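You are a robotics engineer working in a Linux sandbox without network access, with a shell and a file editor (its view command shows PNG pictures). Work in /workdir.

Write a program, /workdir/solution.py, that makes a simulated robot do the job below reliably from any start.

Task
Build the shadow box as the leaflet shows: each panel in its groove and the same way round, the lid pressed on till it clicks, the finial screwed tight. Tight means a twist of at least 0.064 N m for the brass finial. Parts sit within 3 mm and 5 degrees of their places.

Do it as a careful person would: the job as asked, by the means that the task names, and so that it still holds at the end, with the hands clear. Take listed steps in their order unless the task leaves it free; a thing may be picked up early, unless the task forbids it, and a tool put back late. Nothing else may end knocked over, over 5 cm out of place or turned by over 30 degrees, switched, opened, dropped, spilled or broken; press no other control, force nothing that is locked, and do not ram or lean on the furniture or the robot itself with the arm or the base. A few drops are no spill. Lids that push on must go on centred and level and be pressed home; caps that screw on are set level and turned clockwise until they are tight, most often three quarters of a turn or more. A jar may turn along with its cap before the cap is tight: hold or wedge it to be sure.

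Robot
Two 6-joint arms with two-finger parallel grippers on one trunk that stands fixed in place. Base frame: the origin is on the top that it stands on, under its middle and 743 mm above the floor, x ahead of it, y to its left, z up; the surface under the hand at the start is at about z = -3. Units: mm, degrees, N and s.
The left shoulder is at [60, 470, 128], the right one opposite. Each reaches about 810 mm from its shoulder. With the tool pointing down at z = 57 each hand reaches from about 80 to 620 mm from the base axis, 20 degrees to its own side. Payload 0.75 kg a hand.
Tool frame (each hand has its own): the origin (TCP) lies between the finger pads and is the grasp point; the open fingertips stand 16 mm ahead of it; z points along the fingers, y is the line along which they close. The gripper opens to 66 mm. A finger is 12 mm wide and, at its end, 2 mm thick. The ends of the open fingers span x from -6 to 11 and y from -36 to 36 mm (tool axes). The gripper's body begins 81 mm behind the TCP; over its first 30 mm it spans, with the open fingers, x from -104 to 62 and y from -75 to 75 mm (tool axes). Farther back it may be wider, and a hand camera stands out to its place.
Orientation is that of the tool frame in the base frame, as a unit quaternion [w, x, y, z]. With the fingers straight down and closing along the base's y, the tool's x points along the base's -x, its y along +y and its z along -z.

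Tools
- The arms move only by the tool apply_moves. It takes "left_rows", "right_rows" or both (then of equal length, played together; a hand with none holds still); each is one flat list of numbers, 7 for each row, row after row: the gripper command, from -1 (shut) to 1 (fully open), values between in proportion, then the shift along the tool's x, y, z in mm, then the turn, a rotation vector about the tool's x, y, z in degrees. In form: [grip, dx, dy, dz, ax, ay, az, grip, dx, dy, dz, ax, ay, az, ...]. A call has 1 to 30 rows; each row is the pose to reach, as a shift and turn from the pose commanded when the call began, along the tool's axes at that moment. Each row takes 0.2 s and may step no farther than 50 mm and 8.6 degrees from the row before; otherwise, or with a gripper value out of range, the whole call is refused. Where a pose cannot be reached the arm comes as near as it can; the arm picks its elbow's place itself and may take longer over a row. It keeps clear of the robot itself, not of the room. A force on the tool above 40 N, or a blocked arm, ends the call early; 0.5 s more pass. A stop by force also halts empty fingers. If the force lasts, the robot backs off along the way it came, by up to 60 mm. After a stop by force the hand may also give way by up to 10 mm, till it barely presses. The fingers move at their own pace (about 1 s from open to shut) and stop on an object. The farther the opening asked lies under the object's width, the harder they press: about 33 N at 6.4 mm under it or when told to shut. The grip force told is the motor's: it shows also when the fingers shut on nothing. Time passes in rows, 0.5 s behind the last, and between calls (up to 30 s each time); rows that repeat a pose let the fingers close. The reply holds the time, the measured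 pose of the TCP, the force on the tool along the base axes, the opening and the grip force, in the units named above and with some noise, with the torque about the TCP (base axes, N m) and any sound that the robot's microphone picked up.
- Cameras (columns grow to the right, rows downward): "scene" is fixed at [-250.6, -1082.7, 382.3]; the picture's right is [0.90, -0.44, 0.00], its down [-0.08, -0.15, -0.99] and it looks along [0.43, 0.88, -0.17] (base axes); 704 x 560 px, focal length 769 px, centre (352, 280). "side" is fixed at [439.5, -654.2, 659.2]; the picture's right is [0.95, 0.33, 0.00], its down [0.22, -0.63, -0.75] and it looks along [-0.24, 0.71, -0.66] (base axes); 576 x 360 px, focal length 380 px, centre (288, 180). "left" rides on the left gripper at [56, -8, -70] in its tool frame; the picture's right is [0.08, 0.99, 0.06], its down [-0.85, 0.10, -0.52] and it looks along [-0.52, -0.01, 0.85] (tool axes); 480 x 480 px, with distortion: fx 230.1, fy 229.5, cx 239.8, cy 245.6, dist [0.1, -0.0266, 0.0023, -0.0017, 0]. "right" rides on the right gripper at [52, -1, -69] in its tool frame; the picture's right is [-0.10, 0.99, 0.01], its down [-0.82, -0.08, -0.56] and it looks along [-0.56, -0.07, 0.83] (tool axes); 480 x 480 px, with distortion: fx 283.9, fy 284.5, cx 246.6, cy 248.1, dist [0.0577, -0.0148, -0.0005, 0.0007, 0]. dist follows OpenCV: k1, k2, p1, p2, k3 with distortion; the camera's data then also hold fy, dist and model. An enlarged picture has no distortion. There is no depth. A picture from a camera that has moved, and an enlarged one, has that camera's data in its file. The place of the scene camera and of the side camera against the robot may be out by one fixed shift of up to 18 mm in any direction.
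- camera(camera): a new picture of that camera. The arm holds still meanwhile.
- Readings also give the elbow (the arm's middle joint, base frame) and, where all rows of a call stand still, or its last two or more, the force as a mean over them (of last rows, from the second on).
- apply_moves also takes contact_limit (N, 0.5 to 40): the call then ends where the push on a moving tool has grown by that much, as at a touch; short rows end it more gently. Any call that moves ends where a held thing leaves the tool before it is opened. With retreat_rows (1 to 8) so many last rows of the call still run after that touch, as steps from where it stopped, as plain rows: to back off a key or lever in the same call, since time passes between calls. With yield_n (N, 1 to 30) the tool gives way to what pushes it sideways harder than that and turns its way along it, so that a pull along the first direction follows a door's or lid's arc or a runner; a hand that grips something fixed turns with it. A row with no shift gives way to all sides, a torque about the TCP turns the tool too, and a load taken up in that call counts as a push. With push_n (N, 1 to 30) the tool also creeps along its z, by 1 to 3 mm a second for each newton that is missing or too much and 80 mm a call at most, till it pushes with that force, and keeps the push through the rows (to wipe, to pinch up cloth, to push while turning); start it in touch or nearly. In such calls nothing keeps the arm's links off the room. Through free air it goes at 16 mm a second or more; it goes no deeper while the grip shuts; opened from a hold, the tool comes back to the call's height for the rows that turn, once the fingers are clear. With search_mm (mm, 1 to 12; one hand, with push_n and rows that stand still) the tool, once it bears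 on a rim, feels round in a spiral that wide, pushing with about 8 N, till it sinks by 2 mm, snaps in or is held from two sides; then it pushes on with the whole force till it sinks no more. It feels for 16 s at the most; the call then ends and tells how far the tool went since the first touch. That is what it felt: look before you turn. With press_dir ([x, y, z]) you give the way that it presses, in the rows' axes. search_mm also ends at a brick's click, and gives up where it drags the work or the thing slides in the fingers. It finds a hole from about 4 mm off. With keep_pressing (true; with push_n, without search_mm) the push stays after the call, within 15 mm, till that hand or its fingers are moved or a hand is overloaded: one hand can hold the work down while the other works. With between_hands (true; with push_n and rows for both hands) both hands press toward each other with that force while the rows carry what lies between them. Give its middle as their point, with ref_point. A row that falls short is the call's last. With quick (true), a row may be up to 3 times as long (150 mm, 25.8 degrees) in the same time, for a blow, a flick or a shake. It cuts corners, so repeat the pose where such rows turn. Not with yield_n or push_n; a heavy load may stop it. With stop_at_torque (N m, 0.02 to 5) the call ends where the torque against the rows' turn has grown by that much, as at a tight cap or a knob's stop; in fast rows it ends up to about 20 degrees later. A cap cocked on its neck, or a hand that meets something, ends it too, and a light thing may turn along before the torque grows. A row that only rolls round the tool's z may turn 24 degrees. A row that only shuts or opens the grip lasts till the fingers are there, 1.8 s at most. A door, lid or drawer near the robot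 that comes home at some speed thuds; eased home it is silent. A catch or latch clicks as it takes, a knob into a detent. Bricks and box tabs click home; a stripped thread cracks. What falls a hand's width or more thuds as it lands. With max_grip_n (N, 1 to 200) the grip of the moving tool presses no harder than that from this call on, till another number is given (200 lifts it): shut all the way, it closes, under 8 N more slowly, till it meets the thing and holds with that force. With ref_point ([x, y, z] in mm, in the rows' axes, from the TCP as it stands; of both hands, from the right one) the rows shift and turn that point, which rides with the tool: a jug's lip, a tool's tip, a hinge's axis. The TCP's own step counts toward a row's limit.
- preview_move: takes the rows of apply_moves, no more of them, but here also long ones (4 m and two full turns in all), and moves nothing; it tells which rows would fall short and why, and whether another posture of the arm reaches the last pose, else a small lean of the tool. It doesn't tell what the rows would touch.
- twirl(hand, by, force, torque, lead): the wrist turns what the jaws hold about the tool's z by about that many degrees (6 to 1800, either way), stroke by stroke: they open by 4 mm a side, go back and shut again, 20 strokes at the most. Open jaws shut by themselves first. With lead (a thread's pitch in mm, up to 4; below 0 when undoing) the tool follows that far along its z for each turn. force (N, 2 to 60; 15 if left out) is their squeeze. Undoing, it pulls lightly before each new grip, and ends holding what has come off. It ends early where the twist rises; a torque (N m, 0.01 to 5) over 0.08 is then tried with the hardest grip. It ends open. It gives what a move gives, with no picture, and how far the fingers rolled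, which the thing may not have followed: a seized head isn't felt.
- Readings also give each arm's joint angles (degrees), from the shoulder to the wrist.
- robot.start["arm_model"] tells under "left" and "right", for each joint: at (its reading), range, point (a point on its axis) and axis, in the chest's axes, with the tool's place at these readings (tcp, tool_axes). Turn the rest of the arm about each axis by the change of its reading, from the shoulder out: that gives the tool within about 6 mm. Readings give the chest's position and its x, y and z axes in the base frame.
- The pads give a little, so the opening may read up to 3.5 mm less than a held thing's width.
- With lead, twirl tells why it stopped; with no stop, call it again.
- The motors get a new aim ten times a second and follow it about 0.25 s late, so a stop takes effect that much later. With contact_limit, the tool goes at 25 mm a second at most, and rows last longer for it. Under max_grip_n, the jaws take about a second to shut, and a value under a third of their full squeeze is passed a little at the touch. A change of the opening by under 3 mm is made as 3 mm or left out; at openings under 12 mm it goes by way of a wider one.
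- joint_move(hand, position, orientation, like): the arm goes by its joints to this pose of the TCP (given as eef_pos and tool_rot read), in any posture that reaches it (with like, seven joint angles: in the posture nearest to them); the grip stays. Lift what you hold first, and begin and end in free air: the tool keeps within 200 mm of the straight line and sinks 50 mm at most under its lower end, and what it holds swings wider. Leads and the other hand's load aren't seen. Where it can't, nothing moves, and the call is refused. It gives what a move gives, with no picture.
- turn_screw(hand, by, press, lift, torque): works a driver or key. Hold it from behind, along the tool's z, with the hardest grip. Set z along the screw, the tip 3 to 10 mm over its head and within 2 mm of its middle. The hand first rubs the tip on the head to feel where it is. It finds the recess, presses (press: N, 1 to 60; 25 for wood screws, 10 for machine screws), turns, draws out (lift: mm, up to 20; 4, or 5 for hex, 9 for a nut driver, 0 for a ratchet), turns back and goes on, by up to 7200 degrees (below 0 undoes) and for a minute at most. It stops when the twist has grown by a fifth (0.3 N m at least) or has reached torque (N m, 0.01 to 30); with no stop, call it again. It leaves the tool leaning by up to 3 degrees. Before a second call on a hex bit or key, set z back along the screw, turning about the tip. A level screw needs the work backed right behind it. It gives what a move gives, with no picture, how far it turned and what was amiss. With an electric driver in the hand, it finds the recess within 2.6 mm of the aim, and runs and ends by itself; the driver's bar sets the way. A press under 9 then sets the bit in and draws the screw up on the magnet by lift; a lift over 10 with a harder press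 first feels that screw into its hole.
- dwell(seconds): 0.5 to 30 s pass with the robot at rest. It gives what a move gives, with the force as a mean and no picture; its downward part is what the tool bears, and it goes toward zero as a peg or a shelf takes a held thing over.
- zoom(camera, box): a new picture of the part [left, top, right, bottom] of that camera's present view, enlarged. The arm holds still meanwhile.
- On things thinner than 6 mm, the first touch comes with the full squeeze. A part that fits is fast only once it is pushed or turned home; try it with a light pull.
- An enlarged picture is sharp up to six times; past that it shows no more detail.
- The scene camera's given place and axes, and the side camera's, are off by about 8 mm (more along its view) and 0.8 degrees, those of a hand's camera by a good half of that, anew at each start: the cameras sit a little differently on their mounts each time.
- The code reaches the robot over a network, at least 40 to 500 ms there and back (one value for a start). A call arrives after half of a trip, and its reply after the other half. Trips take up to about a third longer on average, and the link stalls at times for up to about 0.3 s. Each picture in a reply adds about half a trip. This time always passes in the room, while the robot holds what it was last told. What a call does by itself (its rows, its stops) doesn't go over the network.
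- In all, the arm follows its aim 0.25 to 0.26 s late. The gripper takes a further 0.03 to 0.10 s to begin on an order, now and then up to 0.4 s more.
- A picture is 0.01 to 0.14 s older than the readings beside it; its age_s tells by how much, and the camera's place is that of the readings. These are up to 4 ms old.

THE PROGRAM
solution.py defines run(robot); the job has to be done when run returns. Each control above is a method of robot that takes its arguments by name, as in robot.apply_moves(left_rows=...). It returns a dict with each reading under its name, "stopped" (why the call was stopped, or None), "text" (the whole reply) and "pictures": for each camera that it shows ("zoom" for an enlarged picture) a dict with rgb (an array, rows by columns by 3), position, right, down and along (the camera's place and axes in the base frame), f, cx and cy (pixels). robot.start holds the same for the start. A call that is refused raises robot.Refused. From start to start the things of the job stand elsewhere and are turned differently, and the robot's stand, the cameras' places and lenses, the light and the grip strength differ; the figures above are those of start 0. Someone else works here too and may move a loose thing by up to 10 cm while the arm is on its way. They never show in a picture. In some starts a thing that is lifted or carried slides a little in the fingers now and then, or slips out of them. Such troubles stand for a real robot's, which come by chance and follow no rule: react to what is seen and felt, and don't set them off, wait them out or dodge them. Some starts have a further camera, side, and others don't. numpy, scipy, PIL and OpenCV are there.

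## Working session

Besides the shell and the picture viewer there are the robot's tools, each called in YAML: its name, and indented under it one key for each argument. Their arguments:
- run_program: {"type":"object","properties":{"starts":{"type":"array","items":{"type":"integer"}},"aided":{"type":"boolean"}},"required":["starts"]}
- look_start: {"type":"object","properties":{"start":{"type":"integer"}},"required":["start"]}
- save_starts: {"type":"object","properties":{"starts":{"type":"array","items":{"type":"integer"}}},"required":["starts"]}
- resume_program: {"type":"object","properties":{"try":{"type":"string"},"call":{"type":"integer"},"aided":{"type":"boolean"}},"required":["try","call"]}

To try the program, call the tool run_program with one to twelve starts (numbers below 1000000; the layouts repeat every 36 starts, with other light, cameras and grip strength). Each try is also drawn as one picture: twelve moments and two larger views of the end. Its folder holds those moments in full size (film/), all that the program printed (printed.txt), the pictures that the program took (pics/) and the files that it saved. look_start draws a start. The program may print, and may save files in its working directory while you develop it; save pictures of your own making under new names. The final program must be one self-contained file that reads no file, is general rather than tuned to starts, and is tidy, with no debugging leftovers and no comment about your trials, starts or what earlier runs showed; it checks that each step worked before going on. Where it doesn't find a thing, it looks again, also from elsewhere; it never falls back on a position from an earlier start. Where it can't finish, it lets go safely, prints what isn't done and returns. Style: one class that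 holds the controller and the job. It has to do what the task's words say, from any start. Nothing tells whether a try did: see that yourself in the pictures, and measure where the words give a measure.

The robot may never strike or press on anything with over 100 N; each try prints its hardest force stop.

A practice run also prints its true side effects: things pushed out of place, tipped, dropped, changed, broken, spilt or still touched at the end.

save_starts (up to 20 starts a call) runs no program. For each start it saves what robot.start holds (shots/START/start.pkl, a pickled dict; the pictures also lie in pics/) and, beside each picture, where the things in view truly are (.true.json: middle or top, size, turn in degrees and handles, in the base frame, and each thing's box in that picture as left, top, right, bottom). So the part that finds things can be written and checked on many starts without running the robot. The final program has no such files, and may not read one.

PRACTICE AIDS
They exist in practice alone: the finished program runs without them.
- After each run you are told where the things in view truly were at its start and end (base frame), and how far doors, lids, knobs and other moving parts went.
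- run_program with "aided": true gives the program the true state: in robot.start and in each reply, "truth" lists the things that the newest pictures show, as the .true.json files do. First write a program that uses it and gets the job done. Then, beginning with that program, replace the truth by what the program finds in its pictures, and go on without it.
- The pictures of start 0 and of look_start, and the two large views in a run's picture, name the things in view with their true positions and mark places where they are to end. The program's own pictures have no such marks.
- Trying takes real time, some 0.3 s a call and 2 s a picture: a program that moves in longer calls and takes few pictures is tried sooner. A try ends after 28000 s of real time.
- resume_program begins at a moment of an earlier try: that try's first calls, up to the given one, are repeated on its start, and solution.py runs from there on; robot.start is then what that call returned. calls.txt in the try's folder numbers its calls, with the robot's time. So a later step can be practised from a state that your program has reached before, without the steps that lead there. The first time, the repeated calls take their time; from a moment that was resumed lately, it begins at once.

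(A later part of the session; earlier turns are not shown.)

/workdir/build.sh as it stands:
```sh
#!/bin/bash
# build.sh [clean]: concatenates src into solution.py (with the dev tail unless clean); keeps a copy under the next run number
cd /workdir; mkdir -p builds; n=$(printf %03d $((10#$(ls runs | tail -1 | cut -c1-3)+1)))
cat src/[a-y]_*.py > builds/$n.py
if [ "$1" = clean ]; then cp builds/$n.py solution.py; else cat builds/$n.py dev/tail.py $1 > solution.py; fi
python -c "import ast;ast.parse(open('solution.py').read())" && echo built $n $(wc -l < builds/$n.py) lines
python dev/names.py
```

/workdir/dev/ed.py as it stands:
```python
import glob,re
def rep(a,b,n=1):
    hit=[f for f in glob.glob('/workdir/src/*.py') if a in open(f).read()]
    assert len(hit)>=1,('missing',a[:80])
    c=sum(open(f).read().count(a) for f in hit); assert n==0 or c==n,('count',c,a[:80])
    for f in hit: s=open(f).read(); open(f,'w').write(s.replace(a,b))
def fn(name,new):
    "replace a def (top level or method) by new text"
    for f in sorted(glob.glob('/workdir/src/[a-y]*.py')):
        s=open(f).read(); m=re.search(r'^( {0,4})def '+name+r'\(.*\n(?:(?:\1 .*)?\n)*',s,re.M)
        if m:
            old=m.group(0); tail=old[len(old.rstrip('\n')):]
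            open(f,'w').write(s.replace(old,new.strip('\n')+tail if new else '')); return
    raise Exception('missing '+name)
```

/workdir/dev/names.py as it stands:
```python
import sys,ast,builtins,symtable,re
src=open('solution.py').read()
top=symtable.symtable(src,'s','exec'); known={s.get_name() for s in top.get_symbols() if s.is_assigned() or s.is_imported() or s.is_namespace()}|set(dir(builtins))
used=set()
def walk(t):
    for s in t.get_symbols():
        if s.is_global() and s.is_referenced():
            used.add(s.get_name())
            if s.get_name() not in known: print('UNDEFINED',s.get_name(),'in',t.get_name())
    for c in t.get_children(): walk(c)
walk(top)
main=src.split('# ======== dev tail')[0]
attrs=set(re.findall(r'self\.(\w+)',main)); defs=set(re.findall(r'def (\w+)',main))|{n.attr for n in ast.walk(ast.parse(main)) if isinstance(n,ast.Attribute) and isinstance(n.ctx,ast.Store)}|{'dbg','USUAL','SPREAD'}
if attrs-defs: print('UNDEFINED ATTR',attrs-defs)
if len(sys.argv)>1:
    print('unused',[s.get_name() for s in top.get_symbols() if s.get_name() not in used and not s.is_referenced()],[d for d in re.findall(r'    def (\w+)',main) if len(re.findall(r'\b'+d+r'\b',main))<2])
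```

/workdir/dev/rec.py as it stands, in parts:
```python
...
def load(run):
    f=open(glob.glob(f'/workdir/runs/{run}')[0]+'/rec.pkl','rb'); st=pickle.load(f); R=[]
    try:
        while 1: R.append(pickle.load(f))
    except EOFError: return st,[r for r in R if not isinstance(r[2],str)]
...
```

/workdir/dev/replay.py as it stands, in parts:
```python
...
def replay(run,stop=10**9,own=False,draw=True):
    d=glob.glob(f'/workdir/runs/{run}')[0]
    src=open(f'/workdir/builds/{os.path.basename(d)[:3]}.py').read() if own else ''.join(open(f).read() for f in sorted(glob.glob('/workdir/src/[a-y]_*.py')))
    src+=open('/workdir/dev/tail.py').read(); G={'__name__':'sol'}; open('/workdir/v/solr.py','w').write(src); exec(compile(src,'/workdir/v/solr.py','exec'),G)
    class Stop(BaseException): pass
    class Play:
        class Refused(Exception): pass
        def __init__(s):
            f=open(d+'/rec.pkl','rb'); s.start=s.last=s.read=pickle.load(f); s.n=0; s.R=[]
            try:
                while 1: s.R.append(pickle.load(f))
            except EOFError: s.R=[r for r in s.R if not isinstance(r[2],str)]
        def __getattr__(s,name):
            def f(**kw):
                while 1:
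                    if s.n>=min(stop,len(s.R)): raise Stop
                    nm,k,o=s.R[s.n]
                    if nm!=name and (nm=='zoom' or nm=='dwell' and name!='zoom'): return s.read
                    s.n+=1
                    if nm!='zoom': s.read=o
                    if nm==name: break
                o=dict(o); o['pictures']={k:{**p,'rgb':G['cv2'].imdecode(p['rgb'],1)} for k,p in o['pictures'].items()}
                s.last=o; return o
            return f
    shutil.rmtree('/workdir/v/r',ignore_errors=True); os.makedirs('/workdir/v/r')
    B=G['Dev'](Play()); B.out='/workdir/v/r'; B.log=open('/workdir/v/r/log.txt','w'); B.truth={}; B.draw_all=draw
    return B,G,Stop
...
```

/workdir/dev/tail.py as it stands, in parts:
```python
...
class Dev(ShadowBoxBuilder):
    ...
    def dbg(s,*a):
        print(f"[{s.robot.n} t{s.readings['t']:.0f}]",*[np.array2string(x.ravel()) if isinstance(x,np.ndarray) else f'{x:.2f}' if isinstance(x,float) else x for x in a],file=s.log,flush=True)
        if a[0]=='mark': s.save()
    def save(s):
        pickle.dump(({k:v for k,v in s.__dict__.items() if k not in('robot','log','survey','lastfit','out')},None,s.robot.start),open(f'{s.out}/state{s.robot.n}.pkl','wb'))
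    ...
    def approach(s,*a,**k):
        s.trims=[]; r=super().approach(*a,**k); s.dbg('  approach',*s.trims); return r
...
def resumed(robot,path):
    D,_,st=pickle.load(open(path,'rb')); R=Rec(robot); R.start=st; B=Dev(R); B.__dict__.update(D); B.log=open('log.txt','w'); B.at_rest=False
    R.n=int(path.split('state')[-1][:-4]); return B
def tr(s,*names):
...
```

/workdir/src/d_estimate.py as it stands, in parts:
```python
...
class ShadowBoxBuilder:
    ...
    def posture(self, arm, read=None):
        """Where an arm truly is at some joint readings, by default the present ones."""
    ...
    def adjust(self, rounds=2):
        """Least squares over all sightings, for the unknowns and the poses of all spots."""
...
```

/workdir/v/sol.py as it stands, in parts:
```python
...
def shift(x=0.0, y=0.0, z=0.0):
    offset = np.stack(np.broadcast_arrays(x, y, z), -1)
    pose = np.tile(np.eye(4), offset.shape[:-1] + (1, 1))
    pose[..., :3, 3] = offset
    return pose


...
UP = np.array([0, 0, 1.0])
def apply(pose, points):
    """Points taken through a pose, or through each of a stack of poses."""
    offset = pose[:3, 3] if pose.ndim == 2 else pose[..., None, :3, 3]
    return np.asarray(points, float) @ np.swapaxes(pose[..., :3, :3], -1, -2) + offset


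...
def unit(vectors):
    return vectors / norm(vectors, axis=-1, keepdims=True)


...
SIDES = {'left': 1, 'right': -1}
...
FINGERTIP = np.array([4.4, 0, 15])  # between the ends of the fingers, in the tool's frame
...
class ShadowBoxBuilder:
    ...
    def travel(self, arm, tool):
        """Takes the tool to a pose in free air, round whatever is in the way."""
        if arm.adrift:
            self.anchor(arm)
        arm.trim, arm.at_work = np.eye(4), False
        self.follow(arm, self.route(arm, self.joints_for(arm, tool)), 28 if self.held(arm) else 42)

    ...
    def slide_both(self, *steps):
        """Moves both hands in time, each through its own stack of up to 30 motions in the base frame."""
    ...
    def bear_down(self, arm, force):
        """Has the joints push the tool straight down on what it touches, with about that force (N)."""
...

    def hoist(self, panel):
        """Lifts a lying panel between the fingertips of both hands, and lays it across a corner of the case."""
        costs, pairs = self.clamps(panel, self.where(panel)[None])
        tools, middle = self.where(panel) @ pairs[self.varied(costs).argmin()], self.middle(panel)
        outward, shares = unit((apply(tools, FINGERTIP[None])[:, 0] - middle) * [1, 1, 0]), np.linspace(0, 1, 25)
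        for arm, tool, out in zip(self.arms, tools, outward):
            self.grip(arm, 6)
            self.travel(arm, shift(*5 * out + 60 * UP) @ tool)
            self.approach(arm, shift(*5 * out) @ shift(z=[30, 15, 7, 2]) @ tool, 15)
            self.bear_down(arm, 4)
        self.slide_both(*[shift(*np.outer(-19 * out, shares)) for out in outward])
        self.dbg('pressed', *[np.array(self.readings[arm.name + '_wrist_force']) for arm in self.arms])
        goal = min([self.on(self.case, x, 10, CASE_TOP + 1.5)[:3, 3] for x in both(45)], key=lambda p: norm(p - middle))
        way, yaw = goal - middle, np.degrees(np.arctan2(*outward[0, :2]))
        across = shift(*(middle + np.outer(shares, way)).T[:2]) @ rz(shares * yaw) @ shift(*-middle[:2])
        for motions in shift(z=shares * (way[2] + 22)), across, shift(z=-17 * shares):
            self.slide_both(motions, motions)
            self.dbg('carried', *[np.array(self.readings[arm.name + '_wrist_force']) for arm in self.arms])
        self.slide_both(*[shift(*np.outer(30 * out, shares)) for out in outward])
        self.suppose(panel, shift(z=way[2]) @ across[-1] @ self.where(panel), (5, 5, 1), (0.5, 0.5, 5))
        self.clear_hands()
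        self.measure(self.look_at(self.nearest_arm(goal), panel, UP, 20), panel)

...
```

```bash
cd /workdir; for s in 240:790 242:760 247:585; do echo == $s; grep -E "FAIL [hf]|drag \[|> fit_|located|hold |DROP|pressed" runs/059_start${s%:*}/log.txt | awk -v n=${s#*:} '{x=substr($1,2)+0} x>n' | cut -c1-150 | sed 's/ cpu.*//' ; done; grep -n "def slide_both" -A16 src/e_motion.py;  grep -n "def bear_down" -A14 src/*.py; grep -h "stops so" runs/059_start24[27]/*.txt | tail -2; cat > v/q.py <<'E'
import rec,numpy as np
for run,ns in ('059_start247',(298,299,300)),('059_start242',(768,769)):
    st,R=rec.load(run)
    for n in ns:
        nm,k,o=R[n-1]; print(n,nm,{a:(np.reshape(b,(-1,7))[-1] if 'rows' in a else b) for a,b in k.items()}); print([l for l in o['text'].split('\n') if not l.startswith(('chest','t:')) and 'joint' not in l and 'elbow' not in l and '_rot' not in l and 'gripper' not in l and 'torque' not in l])
E
./py v/q.py
```

```text
== 240:790
[833 t1994] hold right 0.60 [  0.   0. -10.] 0.00  0 24
[910 t2162] located [ 288.7 -113.    -0.3] 90.00 true [288.0, -112.0, -1.0] 90
[911 t2170] > fit_panel clear pane
[911 t2170] drag [ 288.7 -113.     0. ] [341.4 -59.7 -25.5] 27.43 0.00
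[960 t2264] pressed [-2.2 12.5  5.8] [ -5.5 -14.   13. ]
== 242:760
[769 t1766] FAIL hoist stopped in row 19 (right hand): the force on the tool passed its limit at 42 N (the readings are from after the stop); the comm
[769 t1766] FAIL fit_panel stopped in row 19 (right hand): the force on the tool passed its limit at 42 N (the readings are from after the stop); the 
[836 t1908] located [  32.8 -172.     1.5] 91.00 true [29.0, -172.0, 0.0] 90
[837 t1914] > fit_panel clear pane
[854 t1952] FAIL hoist stopped in row 20 (right hand): the force on the tool passed its limit at 44 N (the readings are from after the stop); the comm
[854 t1952] FAIL fit_panel stopped in row 20 (right hand): the force on the tool passed its limit at 44 N (the readings are from after the stop); the 
[924 t2105] located False true [29.0, -172.0, 0.0] 90
[946 t2158] located False true [29.0, -172.0, 0.0] 90
[968 t2211] located False true [29.0, -172.0, 0.0] 90
[990 t2264] located [  31.3 -170.2    1.7] 90.00 true [29.0, -172.0, 0.0] 90
[991 t2271] > fit_panel clear pane
[991 t2271] drag [  31.3 -170.2    0. ] [  53.4 -176.4  -12.1] 43.53 0.00
== 247:585
[683 t1499] FAIL fit_panel the case is not where it should be
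[700 t1536] > fit_panel sky panel
[731 t1609] FAIL fit_panel the case is not where it should be
[742 t1636] > fit_panel sky panel
[784 t1727] > fit_panel hills panel
[788 t1740] hold right 0.90 [  0.   0. -10.] 0.00  0 24
[827 t1814] > fit_panel village panel
[831 t1828] hold left 20.42 [  0.   0. -10.] 0.00  0 24
[964 t2119] > fit_panel forest panel
[968 t2134] hold right 0.96 [  0.   0. -10.] 0.00  0 24
171:    def slide_both(self, *steps):
172-        """Moves both hands in time, each through its own stack of up to 30 motions in the base frame."""
173-        paths = [self.joints_for(arm, motions @ self.aimed(arm) @ arm.trim) for arm, motions in zip(self.arms, steps)]
174-        rows = {}
175-        for arm, path in zip(self.arms, paths):
176-            poses = links(arm.shoulder, np.array([self.aim_at(arm, q) for q in path]))[5]
177-            rows.update(self.rows(arm, poses))
178-            arm.command = poses[-1]
179-        self.call(self.robot.apply_moves, *self.arms, **rows)
180-
181-    @staticmethod
182-    def trim(arm, step, ahead):
183-        """Corrects the coming moves by step (shift along and turn about the tool's axes) at a point ahead of the TCP.
184-
185-        The sideways part is left to the wrist, since the larger joints stick in small moves.
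186-        """
187-        step = np.clip(step, -6, 6)
src/e_motion.py:213:    def bear_down(self, arm, force):
src/e_motion.py-214-        """Has the joints push the tool straight down on what it touches, with about that force (N)."""
src/e_motion.py-215-        before = self.posture(arm)
src/e_motion.py-216-        per_newton = 1e-3 * SAG * swing(*joint_axes(before.frames), before.tool[:3, 3])[2]
src/e_motion.py-217-        for _ in range(8):
src/e_motion.py-218-            lack = force - self.readings[arm.name + '_wrist_force'][2]
src/e_motion.py-219-            if lack < 1 or self.posture(arm).tool[2, 3] < before.tool[2, 3] - 7:
src/e_motion.py-220-                break
src/e_motion.py-221-            self.follow(arm, [arm.aim + min(lack + 1, 8) * per_newton], 3)
src/e_motion.py-222-
src/e_motion.py-223-    def relax(self, arm):
src/e_motion.py-224-        """Takes the load off all joints but the tool's roll."""
src/e_motion.py-225-        arm.aim, arm.way[:5], arm.trim = np.r_[self.posture(arm).q[:5], arm.aim[5]], 0, np.eye(4)
src/e_motion.py-226-        self.follow(arm, [arm.aim], 4)
src/e_motion.py-227-
298 apply_moves {'right_rows': array([-0.82,  0.52,  0.76,  0.39, -0.14,  0.1 ,  0.01])}
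['left_eef_pos: [78.0, -146.8, 14.5]', 'left_wrist_force: [0.8, -0.5, 9.7]', 'left_opening: 5.0', 'right_eef_pos: [-2.2, -243.4, 10.2]', 'right_wrist_force: [-0.7, 0.9, 7.6]', 'right_opening: 5.0']
299 apply_moves {'left_rows': array([ -0.82,  -2.37, -21.67,   3.57,   0.52,  -0.45,  -0.18]), 'right_rows': array([ -0.82,  -5.44, -19.12,   8.61,   0.25,  -0.64,   0.01])}
['left_eef_pos: [77.9, -150.4, 14.3]', 'left_wrist_force: [-0.1, 2.4, 0.6]', 'left_opening: 5.4', 'right_eef_pos: [-2.1, -242.6, 10.5]', 'right_wrist_force: [-0.1, 1.8, 0.1]', 'right_opening: 5.8', 'stops so far: 1, the hardest at 44 N', 'stopped in row 13 (right hand): the force on the tool passed its limit at 44 N (the readings are from after the stop); the commanded pose is now the measured one']
300 apply_moves {'left_rows': array([-0.82, -2.11,  1.02, -3.47,  0.14, -0.18, -0.29])}
['left_eef_pos: [77.9, -150.7, 14.3]', 'left_wrist_force: [0.7, -5.9, 0.2]', 'left_opening: 5.2', 'right_eef_pos: [-2.1, -242.2, 10.5]', 'right_wrist_force: [-0.5, 0.3, 0.5]', 'right_opening: 5.8', 'stops so far: 1, the hardest at 44 N']
768 apply_moves {'right_rows': array([-0.82, -0.39,  2.57,  4.04,  0.03, -0.06, -0.06])}
['left_eef_pos: [66.5, -121.1, 11.6]', 'left_wrist_force: [0.3, 0.8, 2.3]', 'left_opening: 6.4', 'right_eef_pos: [-7.7, -211.2, 16.2]', 'right_wrist_force: [-0.9, -0.3, 3.6]', 'right_opening: 5.4']
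769 apply_moves {'left_rows': array([ -0.82,  -1.49, -21.73,   1.38,   0.54,  -0.5 ,  -0.31]), 'right_rows': array([ -0.82,  -3.12, -19.65,   8.38,   0.24,  -0.44,  -0.07])}
['left_eef_pos: [64.2, -130.2, 11.9]', 'left_wrist_force: [-0.3, -1.8, 0.4]', 'left_opening: 6.7', 'right_eef_pos: [-7.5, -210.8, 16.2]', 'right_wrist_force: [1.7, 2.1, 5.5]', 'right_opening: 5.8', 'stops so far: 1, the hardest at 42 N', 'stopped in row 19 (right hand): the force on the tool passed its limit at 42 N (the readings are from after the stop); the commanded pose is now the measured one']
```

```bash
cd /workdir; for s in 240 244 247; do echo == $s; grep -E "FAIL hoist|pressed|carried" runs/059_start$s/log.txt | cut -c1-80; done; sed -n 88,170p src/e_motion.py; grep -n "^SAG\|^FRICTION\|^FINGERTIP" src/*.py
```

```text
== 240
[295 t729] pressed [3.9 8.8 6.4] [-6.2 -9.7 11.8]
[296 t735] carried [-1.1  5.5 -1. ] [ 0.   0.  -2.2]
[297 t740] carried [ 1.1 -2.7 -0.3] [-1.1 -3.  -1.4]
[298 t746] carried [ 0.  -0.2  0.4] [-0.1  1.1  2. ]
[310 t773] FAIL hoist the sky panel is not where it should be
[388 t945] pressed [ 3.9 11.   5.2] [-6.1 -9.2  7. ]
[389 t951] carried [ 3.2  8.5 -1.9] [-3.6 -4.7 -2.4]
[390 t957] carried [ 1.8  8.4 -1.7] [ -3.2 -15.    0.5]
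[391 t963] carried [ 0.4 19.4 15.1] [ -0.7 -14.2   4.1]
[960 t2264] pressed [-2.2 12.5  5.8] [ -5.5 -14.   13. ]
[961 t2269] carried [ 1.   6.3 -2.3] [-0.6 -5.6 -2.8]
[962 t2275] carried [2.3 5.  0.2] [ -0.8 -10.8  -0.3]
== 244
[494 t1186] pressed [-5.8  1.5  2.6] [ 3.3 -7.7  4.8]
[495 t1192] carried [ 0.7  0.4 -2.4] [-0.9 -6.8 -1.5]
[496 t1198] carried [-0.8  2.  -1.5] [0.9 2.5 0. ]
[497 t1204] carried [0.3 0.7 1.8] [0.5 0.7 1.2]
[509 t1232] FAIL hoist the sky panel is not where it should be
[585 t1426] pressed [-6.9  2.1  3.6] [ 3.6 -8.3  5.2]
[586 t1432] carried [ 0.7  0.  -1. ] [-1.5 -7.  -1.2]
[587 t1438] carried [-0.6  1.7 -0.1] [ 0.8  2.  -1.1]
[588 t1444] carried [-0.7 -0.3  0.3] [-0.4 -0.6  1.8]
[600 t1474] FAIL hoist the sky panel is not where it should be
[676 t1658] pressed [-8.   2.6  0.9] [ 3.8 -8.7  4.6]
[677 t1664] carried [ 1.1 -0.3 -2.7] [-0.6 -5.5 -0.6]
[677 t1664] FAIL hoist out of reach for the left arm
[759 t1878] pressed [-7.4  1.5  0.4] [ 4.1 -9.1  2. ]
[760 t1884] carried [-0.2  0.7 -1.8] [-1.6 -5.4 -1. ]
[760 t1884] FAIL hoist out of reach for the left arm
[842 t2100] pressed [-7.6  1.5  2.9] [ 3.1 -8.5  3.9]
[843 t2106] carried [-0.2  0.  -2. ] [-1.4 -5.4 -1.4]
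[844 t2112] carried [-1.9  2.4  0.2] [ 0.6  2.9 -0.6]
[845 t2118] carried [-0.3 -0.7  0.5] [0.4 0.6 1.4]
[858 t2149] FAIL hoist the sky panel is not where it should be
[965 t2395] pressed [-7.   2.1  3.6] [ 2.7 -9.4  5.2]
[966 t2401] carried [-5.2  3.7 -2.2] [ 3.9 -9.4 -0.5]
[966 t2401] FAIL hoist out of reach for the left arm
== 247
[299 t662] FAIL hoist stopped in row 13 (right hand): the force on the tool pass
[385 t830] pressed [ 3.5 15.   7.3] [ -6.2 -12.3   8.7]
[386 t836] carried [-0.5  6.  -1.3] [-0.1 -0.3 -1.5]
[387 t842] carried [ 1.1 -2.8 -0.1] [-2.1 -2.2 -0.7]
[388 t847] carried [ 0.3 -1.6  1.3] [-0.3  0.8  1.9]
[400 t871] FAIL hoist the sky panel is not where it should be
[474 t1022] pressed [ 3.  14.1  5.9] [ -6.3 -17.6  18.9]
[475 t1028] carried [-0.9  6.8 -2.4] [-0.8 -0.5 -2.9]
[476 t1034] carried [ 1.3 -3.7 -0.5] [-0.8 -3.1 -0.2]
[477 t1040] carried [-0.3 -1.3  1.1] [-0.1  1.1  0.5]
[489 t1063] FAIL hoist the sky panel is not where it should be
[565 t1219] pressed [ 2.9 15.2  7.6] [ -5.7 -15.5  16.3]
[566 t1225] carried [ 2.7 12.  -2.1] [-3.  -4.1 -1.1]
[567 t1230] carried [ 1.7  3.2 -1.5] [ -1.5 -10.3   0.2]
[568 t1236] carried [-0.6 17.7 17.6] [ -1.5 -13.2   9.5]
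        rows = np.c_[np.full(len(steps), arm.opening / 33 - 1), steps[:, :3, 3],
                     Rotation.from_matrix(steps[:, :3, :3]).as_rotvec(degrees=True)]
        return {arm.name + '_rows': rows.ravel().tolist()}

    def send(self, arm, poses, **options):
        for batch in np.split(poses, range(20, len(poses), 20)):
            self.call(self.robot.apply_moves, arm, **self.rows(arm, batch), **options)
            arm.command = batch[-1]

    def order(self, arm, q):
        """The joint command that brings an arm to true joint angles, given its sag and friction."""
        torques = weight_torques(links(arm.shoulder, q))
        return q - self.joint_errors(arm, torques) + SAG * torques + FRICTION * arm.way

    def aim_at(self, arm, q):
        """Notes an arm's next aim and which way each joint turns for it, and gives the joint command."""
        arm.way, arm.aim = np.clip(arm.way + (q - arm.aim) / 0.2, -1, 1), q
        return self.order(arm, q)

    def take_over(self, arm):
        """Goes on from wherever a control that moves by itself has left the arm."""
        arm.aim, arm.trim, arm.adrift = self.posture(arm).q, np.eye(4), True
        arm.command = links(arm.shoulder, self.order(arm, arm.aim))[5]

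    def anchor(self, arm):
        """Makes the robot's commanded pose the one that is kept here. For free air."""
        quaternion = np.roll(Rotation.from_matrix(arm.command[:3, :3]).as_quat(), 1)
        self.call(self.robot.joint_move, arm, hand=arm.name, position=arm.command[:3, 3].tolist(),
                  orientation=quaternion.tolist(), like=self.readings[arm.name + '_joint angles'])
        arm.adrift = False

    def grip(self, arm, opening):
        """Opens or shuts the fingers, and gives the opening that they reach."""
        if opening != arm.opening:
            arm.opening = opening
            self.send(arm, np.array([arm.command] * 3))
        return self.readings[arm.name + '_opening']

    def follow(self, arm, path, pace=40.0, **options):
        """Passes through true joint angles, at pace mm a row."""
        poses = [arm.command]
        for q in path:
            begin, order = solve_joints(arm.shoulder, poses[-1]), self.aim_at(arm, q)
            for count in itertools.count(2):
                leg = links(arm.shoulder, np.linspace(begin, order, count))[5]
                steps = inv(leg[:-1]) @ leg[1:]
                if norm(steps[:, :3, 3], axis=1).max() < pace and Rotation.from_matrix(
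                        steps[:, :3, :3]).magnitude().max() < np.radians(min(8, pace / 3)):
                    break
            poses += list(leg[1:])
        self.send(arm, np.array(poses[1:] + poses[-1:]), **options)

    def joints_for(self, arm, tools):
        q = solve_joints(arm.shoulder, tools)
        if not within_limits(q, LEEWAY).all():
            raise RuntimeError(f'out of reach for the {arm.name} arm')
        return q

    def travel(self, arm, tool):
        """Takes the tool to a pose in free air, round whatever is in the way."""
        if arm.adrift:
            self.anchor(arm)
        arm.trim, arm.at_work = np.eye(4), False
        self.follow(arm, self.route(arm, self.joints_for(arm, tool)), 28 if self.held(arm) else 42)

    def park(self, arm):
        home = shift(240, 290 * arm.side, 330) @ DOWN
        if norm(twist(home, self.posture(arm).tool) * np.repeat([1, 200], 3)) > 30:
            self.travel(arm, home)
            arm.adrift = True

    def aimed(self, arm):
        """The pose that the tool was last sent to."""
        return links(arm.shoulder, arm.aim)[5] @ inv(arm.trim)

    def slide(self, arm, *tools, pace=10.0, **options):
        """Takes the tool through poses in straight lines."""
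        path, arm.at_work = [self.aimed(arm)], True
        for tool in tools:
            begin, step = path[-1], twist(tool, path[-1])
            path += [nudge(begin, share * step) for share in np.linspace(0, 1, int(norm(step[:3]) / 12) + 2)[1:]]
        self.follow(arm, self.joints_for(arm, np.array(path[1:]) @ arm.trim), pace, **options)

src/a_geometry.py:100:FINGERTIP = np.array([4.4, 0, 15])  # between the ends of the fingers, in the tool's frame
src/a_geometry.py:103:SAG = np.array([0, -0.17, -0.13, -0.6, -0.6, 0])  # degrees of command per N m of weight
src/a_geometry.py:104:FRICTION = np.array([0.3, 0.45, 0.35, 0.08, 0.05, 0.2])  # degrees by which a joint trails its command
```

```bash
cd /workdir; cat > v/e.py <<'E'
from ed import *
rep('''            self.travel(arm, shift(*5 * out + 60 * UP) @ tool)
            self.approach(arm, shift(*5 * out) @ shift(z=[30, 15, 7, 2]) @ tool, 15)
            self.bear_down(arm, 4)
        self.slide_both(*[shift(*np.outer(-19 * out, shares)) for out in outward])
        self.dbg('pressed', *[np.array(self.readings[arm.name + '_wrist_force']) for arm in self.arms])
''','''            self.travel(arm, shift(*5 * out + 60 * UP) @ tool)
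            self.approach(arm, shift(*5 * out) @ shift(z=[30, 15, 7, 2]) @ tool, 15)
            self.bear_down(arm, 4)
        self.squeeze(panel, width, 4)
''')
rep('''        outward, shares = unit((apply(tools, FINGERTIP[None])[:, 0] - middle) * [1, 1, 0]), np.linspace(0, 1, 25)
''','''        tips, shares = apply(tools, FINGERTIP[None])[:, 0], np.linspace(0, 1, 25)
        outward, width = unit((tips - middle) * [1, 1, 0]), norm(tips[0] - tips[1])
''')
rep('''        for motions in shift(z=shares * (way[2] + 22)), across, shift(z=-17 * shares):
            self.slide_both(motions, motions)
            self.dbg('carried', *[np.array(self.readings[arm.name + '_wrist_force']) for arm in self.arms])
        self.slide_both(*[shift(*np.outer(30 * out, shares)) for out in outward])
''','''        for motions in shift(z=shares ** 2 * (way[2] + 24)), across:
            self.slide_both(motions, motions)
            tips = self.squeeze(panel, width, 0)
        self.slide_both(*[shift(z=shares * (goal[2] - 3 - tip[2])) for tip in tips])
        self.slide_both(*[shift(y=shares * 35 * arm.side) for arm in self.arms])
''')
rep('''    def hoist(self, panel):''','''    def squeeze(self, panel, width, down):
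        """Presses both hands' fingertips toward each other, and downward with some force (N). Gives their places."""
        for _ in range(14):
            tips = np.array([apply(self.posture(arm).tool, FINGERTIP) for arm in self.arms])
            if norm(tips[0] - tips[1]) < width - 14:
                raise RuntimeError(f'the {panel.name} is not between the hands')
            excess = [self.readings[name + '_wrist_force'] for name in SIDES] - 15 * unit(tips - tips[::-1]) - down * UP
            self.dbg('squeeze', norm(tips[0] - tips[1]) - width, tips[:, 2] - self.table, excess)
            if norm(excess, axis=1).max() < 4:
                break
            self.slide_both(*[shift(*np.outer(np.clip(0.4 * force, -3, 3), (0.5, 1, 1))) for force in excess])
        return tips

    def hoist(self, panel):''')
E
./py v/e.py; python - <<'E'
p='/workdir/dev/tail.py'; s=open(p).read()
s=s.replace("    R.n=int(path","    if path.split('runs/')[1][:3]<'060':\n        for a in B.arms: e=B.unknowns[a.errors]; e[8:11]=e[8:11]@a.mount[:3,:3]; e[11:]=e[11:]@a.mount[:3,:3]\n        B.adjust()\n    R.n=int(path")
open(p,'w').write(s)
E
cat dev/x.py; ls runs/059_start24[0247]/state*
```

```text
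def run(robot):
    B=resumed(robot,'/workdir/runs/056_start233/state198.pkl'); B.attempt=1; p=B.panels[0]
    f=B.slide_both
    def g(*a):
        f(*a); print(*[apply(B.posture(x).tool,FINGERTIP) for x in B.arms]); r=B.robot.camera(camera='left')
        for t in r.get('truth') or []:
            if 'sky' in t['name']: print('   TRUE',t['centre'],t['yaw'],t['tilt'])
    B.slide_both=g
    try: B.hoist(p)
    except RuntimeError as e: print('ERR',e)
    del B.slide_both; B.save()
runs/059_start240/state138.pkl
runs/059_start240/state185.pkl
runs/059_start240/state246.pkl
runs/059_start240/state310.pkl
runs/059_start240/state371.pkl
runs/059_start240/state463.pkl
runs/059_start240/state491.pkl
runs/059_start240/state618.pkl
runs/059_start240/state703.pkl
runs/059_start240/state745.pkl
runs/059_start240/state787.pkl
runs/059_start240/state853.pkl
runs/059_start240/state911.pkl
runs/059_start242/state134.pkl
runs/059_start242/state172.pkl
runs/059_start242/state238.pkl
runs/059_start242/state250.pkl
runs/059_start242/state317.pkl
runs/059_start242/state372.pkl
runs/059_start242/state415.pkl
runs/059_start242/state455.pkl
runs/059_start242/state497.pkl
runs/059_start242/state514.pkl
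runs/059_start242/state580.pkl
runs/059_start242/state692.pkl
runs/059_start242/state751.pkl
runs/059_start242/state769.pkl
runs/059_start242/state837.pkl
runs/059_start242/state854.pkl
runs/059_start242/state991.pkl
runs/059_start244/state136.pkl
runs/059_start244/state182.pkl
runs/059_start244/state240.pkl
runs/059_start244/state299.pkl
runs/059_start244/state417.pkl
runs/059_start244/state476.pkl
runs/059_start244/state509.pkl
runs/059_start244/state570.pkl
runs/059_start244/state600.pkl
runs/059_start244/state659.pkl
runs/059_start244/state677.pkl
runs/059_start244/state743.pkl
runs/059_start244/state760.pkl
runs/059_start244/state826.pkl
runs/059_start244/state858.pkl
runs/059_start244/state917.pkl
runs/059_start244/state966.pkl
runs/059_start247/state142.pkl
runs/059_start247/state189.pkl
runs/059_start247/state248.pkl
runs/059_start247/state299.pkl
runs/059_start247/state369.pkl
runs/059_start247/state400.pkl
runs/059_start247/state457.pkl
runs/059_start247/state489.pkl
runs/059_start247/state548.pkl
runs/059_start247/state683.pkl
runs/059_start247/state700.pkl
runs/059_start247/state731.pkl
runs/059_start247/state742.pkl
runs/059_start247/state784.pkl
runs/059_start247/state827.pkl
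runs/059_start247/state964.pkl
```

```bash
cd /workdir; cat >> dev/tail.py <<'E'
def auto(robot,*paths):
    import glob
    def d(f):
        r=pickle.load(open(f,'rb'))[0]['readings']; return sum(norm(np.subtract(r[k],robot.start[k])) for k in ('left_eef_pos','right_eef_pos'))+abs(r['t']-robot.start['t'])/10
    F=sum([glob.glob('/workdir/runs/'+p+'.pkl') for p in paths],[]); f=min(F,key=d); print(f,round(d(f),1)); return resumed(robot,f)
E
cat > dev/x.py <<'E'

def run(robot):
    B=auto(robot,'059_start247/state369','059_start242/state751','059_start244/state476'); B.attempt=1; p=[p for p in B.panels if not p.seat][0]
    try: B.hoist(p)
    except RuntimeError as e: print('ERR',e)
    B.save()
E
./build.sh dev/x.py
```

```text
built 060 2153 lines
```

resume_program:
  try: "059_start247"
  call: 369

```text
refused: try: one of 054_start232, 054_start228, 054_start239, 054_start229, 055_start234, 056_start233, 057_start233, 058_start233, 059_start243, 059_start241, 059_start246, 059_start245
```

```bash
cd /workdir; cut -c1-150 runs/060*/log.txt
```

```text
cut: 'runs/060*/log.txt': No such file or directory
```

```bash
cd /workdir; sed -i "s#'059_start247/state369'.*476'#'056_start233/state198'#" dev/x.py; ./build.sh dev/x.py
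```

```text
built 060 2153 lines
```

resume_program:
  try: "056_start233"
  call: 198

```text
start 233: the program ran to its end; ended at 526 s after 45 calls; force stops 0; side effects: none; picture: runs/060_start233/film.png
truly, at the start (base frame, mm): grooved case middle [315.0, 24.0, 56.0], turned -106.0 degrees; sky panel middle [338.0, -230.0, 53.0], turned 80.0 degrees; hills panel middle [254.0, -216.0, 53.0], turned 80.0 degrees; village panel middle [358.0, 300.0, 53.0], turned 84.0 degrees; forest panel middle [296.0, -223.0, 53.0], turned 80.0 degrees; stag panel middle [411.0, 295.0, 53.0], turned -95.0 degrees; clear pane middle [305.0, 306.0, 53.0], turned -96.0 degrees; gabled lid middle [158.0, -249.0, 40.0], turned 97.0 degrees; brass finial middle [242.0, 369.0, 23.0], turned 16.0 degrees; slotted board middle [332.0, 303.0, 4.0], turned -96.0 degrees; panel board middle [249.0, -215.0, 4.0], turned -100.0 degrees; shadow box leaflet middle [565.0, 21.0, 128.0], turned -96.0 degrees
truly, at the end (base frame, mm): grooved case middle [192.0, 3.0, 56.0], turned 180.0 degrees; sky panel middle [230.0, -9.0, 119.0], turned -1.0 degrees; hills panel middle [254.0, -216.0, 53.0], turned 80.0 degrees; village panel middle [358.0, 300.0, 53.0], turned 84.0 degrees; forest panel middle [296.0, -223.0, 53.0], turned 80.0 degrees; stag panel middle [411.0, 295.0, 53.0], turned -95.0 degrees; clear pane middle [305.0, 306.0, 53.0], turned -96.0 degrees; gabled lid middle [157.0, -249.0, 40.0], turned 97.0 degrees; brass finial middle [242.0, 369.0, 23.0], turned 16.0 degrees; slotted board middle [332.0, 303.0, 4.0], turned -96.0 degrees; panel board middle [249.0, -215.0, 4.0], turned -100.0 degrees; shadow box leaflet middle [565.0, 21.0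, 128.0], turned -96.0 degrees
/workdir/runs/056_start233/state198.pkl 0.7
```

```bash
cd /workdir; cut -c1-150 runs/060*/log.txt
```

```text
[198 t444] > hoist sky panel cpu 0 scale 1.0630
[205 t456]   approach [0.5 1.6 3.4 0.1] [1.7 0.5 0.9 0.1] [ 0.1  0.  -0.1 -0.4] [ 0.9  0.4 -0.6 -0.4]
[213 t469]   approach [ 0.1 -2.7  2.   0. ] [ 1.3 -0.4  0.   0.1] [ 0.8  0.5 -0.1  0.1] [ 0.7 -0.2  0.2  0.3]
[214 t470] squeeze 10.40 [0.2 1.4] [ -1.3 -16.6   0.9   2.6  15.5   2. ]
[215 t471] squeeze 8.95 [0.3 1.5] [-3.9 -9.8  4.  -2.2  9.5  1. ]
[216 t472] squeeze 5.84 [0.2 1.6] [ -1.9 -11.6  -2.7  -3.6   8.7   0.9]
[217 t474] squeeze 2.62 [0.3 1.7] [-3.1 -8.9  1.7 -1.9  9.  -1.4]
[218 t475] squeeze -4.71 [0.3 1.9] [-2.9 -9.5 -0.6 -2.4 10.2 -0.1]
[219 t476] squeeze -5.03 [0.3 1.7] [-3.6 -7.5 -0.3 -1.3  7.6  2.1]
[220 t478] squeeze -5.29 [0.6 1.7] [-5.2 -4.2  2.8 -3.4  5.3  2.7]
[221 t479] squeeze -5.35 [0.7 1.8] [-0.1 -5.5 -0.1 -4.   4.4  1.4]
[222 t480] squeeze -5.43 [0.7 1.8] [-2.7 -3.5  2.8 -3.7  3.5  0.3]
[223 t482] squeeze -5.49 [0.6 1.8] [-4.1 -3.1  2.3 -2.6  2.7  1.1]
[224 t483] squeeze -5.65 [0.6 1.9] [-2.  -3.6 -0.7 -3.1  2.4  1.3]
[225 t484] squeeze -6.25 [0.7 2.1] [-0.9 -0.5  4.7 -2.6 -0.4  0.8]
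[226 t485] squeeze -6.02 [0.6 2.1] [ 0.3 -3.7 -2.2  0.4  5.2 -2.9]
[227 t487] squeeze -6.35 [0.6 2.1] [-2.2  1.3  1.9 -4.2 -3.   4.9]
[229 t494] squeeze -5.88 [138.4 136.1] [-0.4 -5.4 -1.5  0.5  5.9 -2. ]
[230 t495] squeeze -6.95 [141.  137.6] [-1.6 -1.1 -1.3 -2.8 -0.  -0.5]
[231 t500] squeeze -8.12 [138.8 131.6] [ 2.2  0.   1.3  3.4 -1.1  0.9]
[233 t512] > clear_hands cpu 0 scale 1.0630
[243 t526]   see 243 r sky panel 0.99 187 [-10.   -1.1   0.5   0.3   0.1  -1.2] misfit 0.73
```

```bash
cd /workdir; ./build.sh
df -h /workdir | tail -1
```

```text
built 061 2153 lines
/dev/vda        252G   20G   62G  25% /
```

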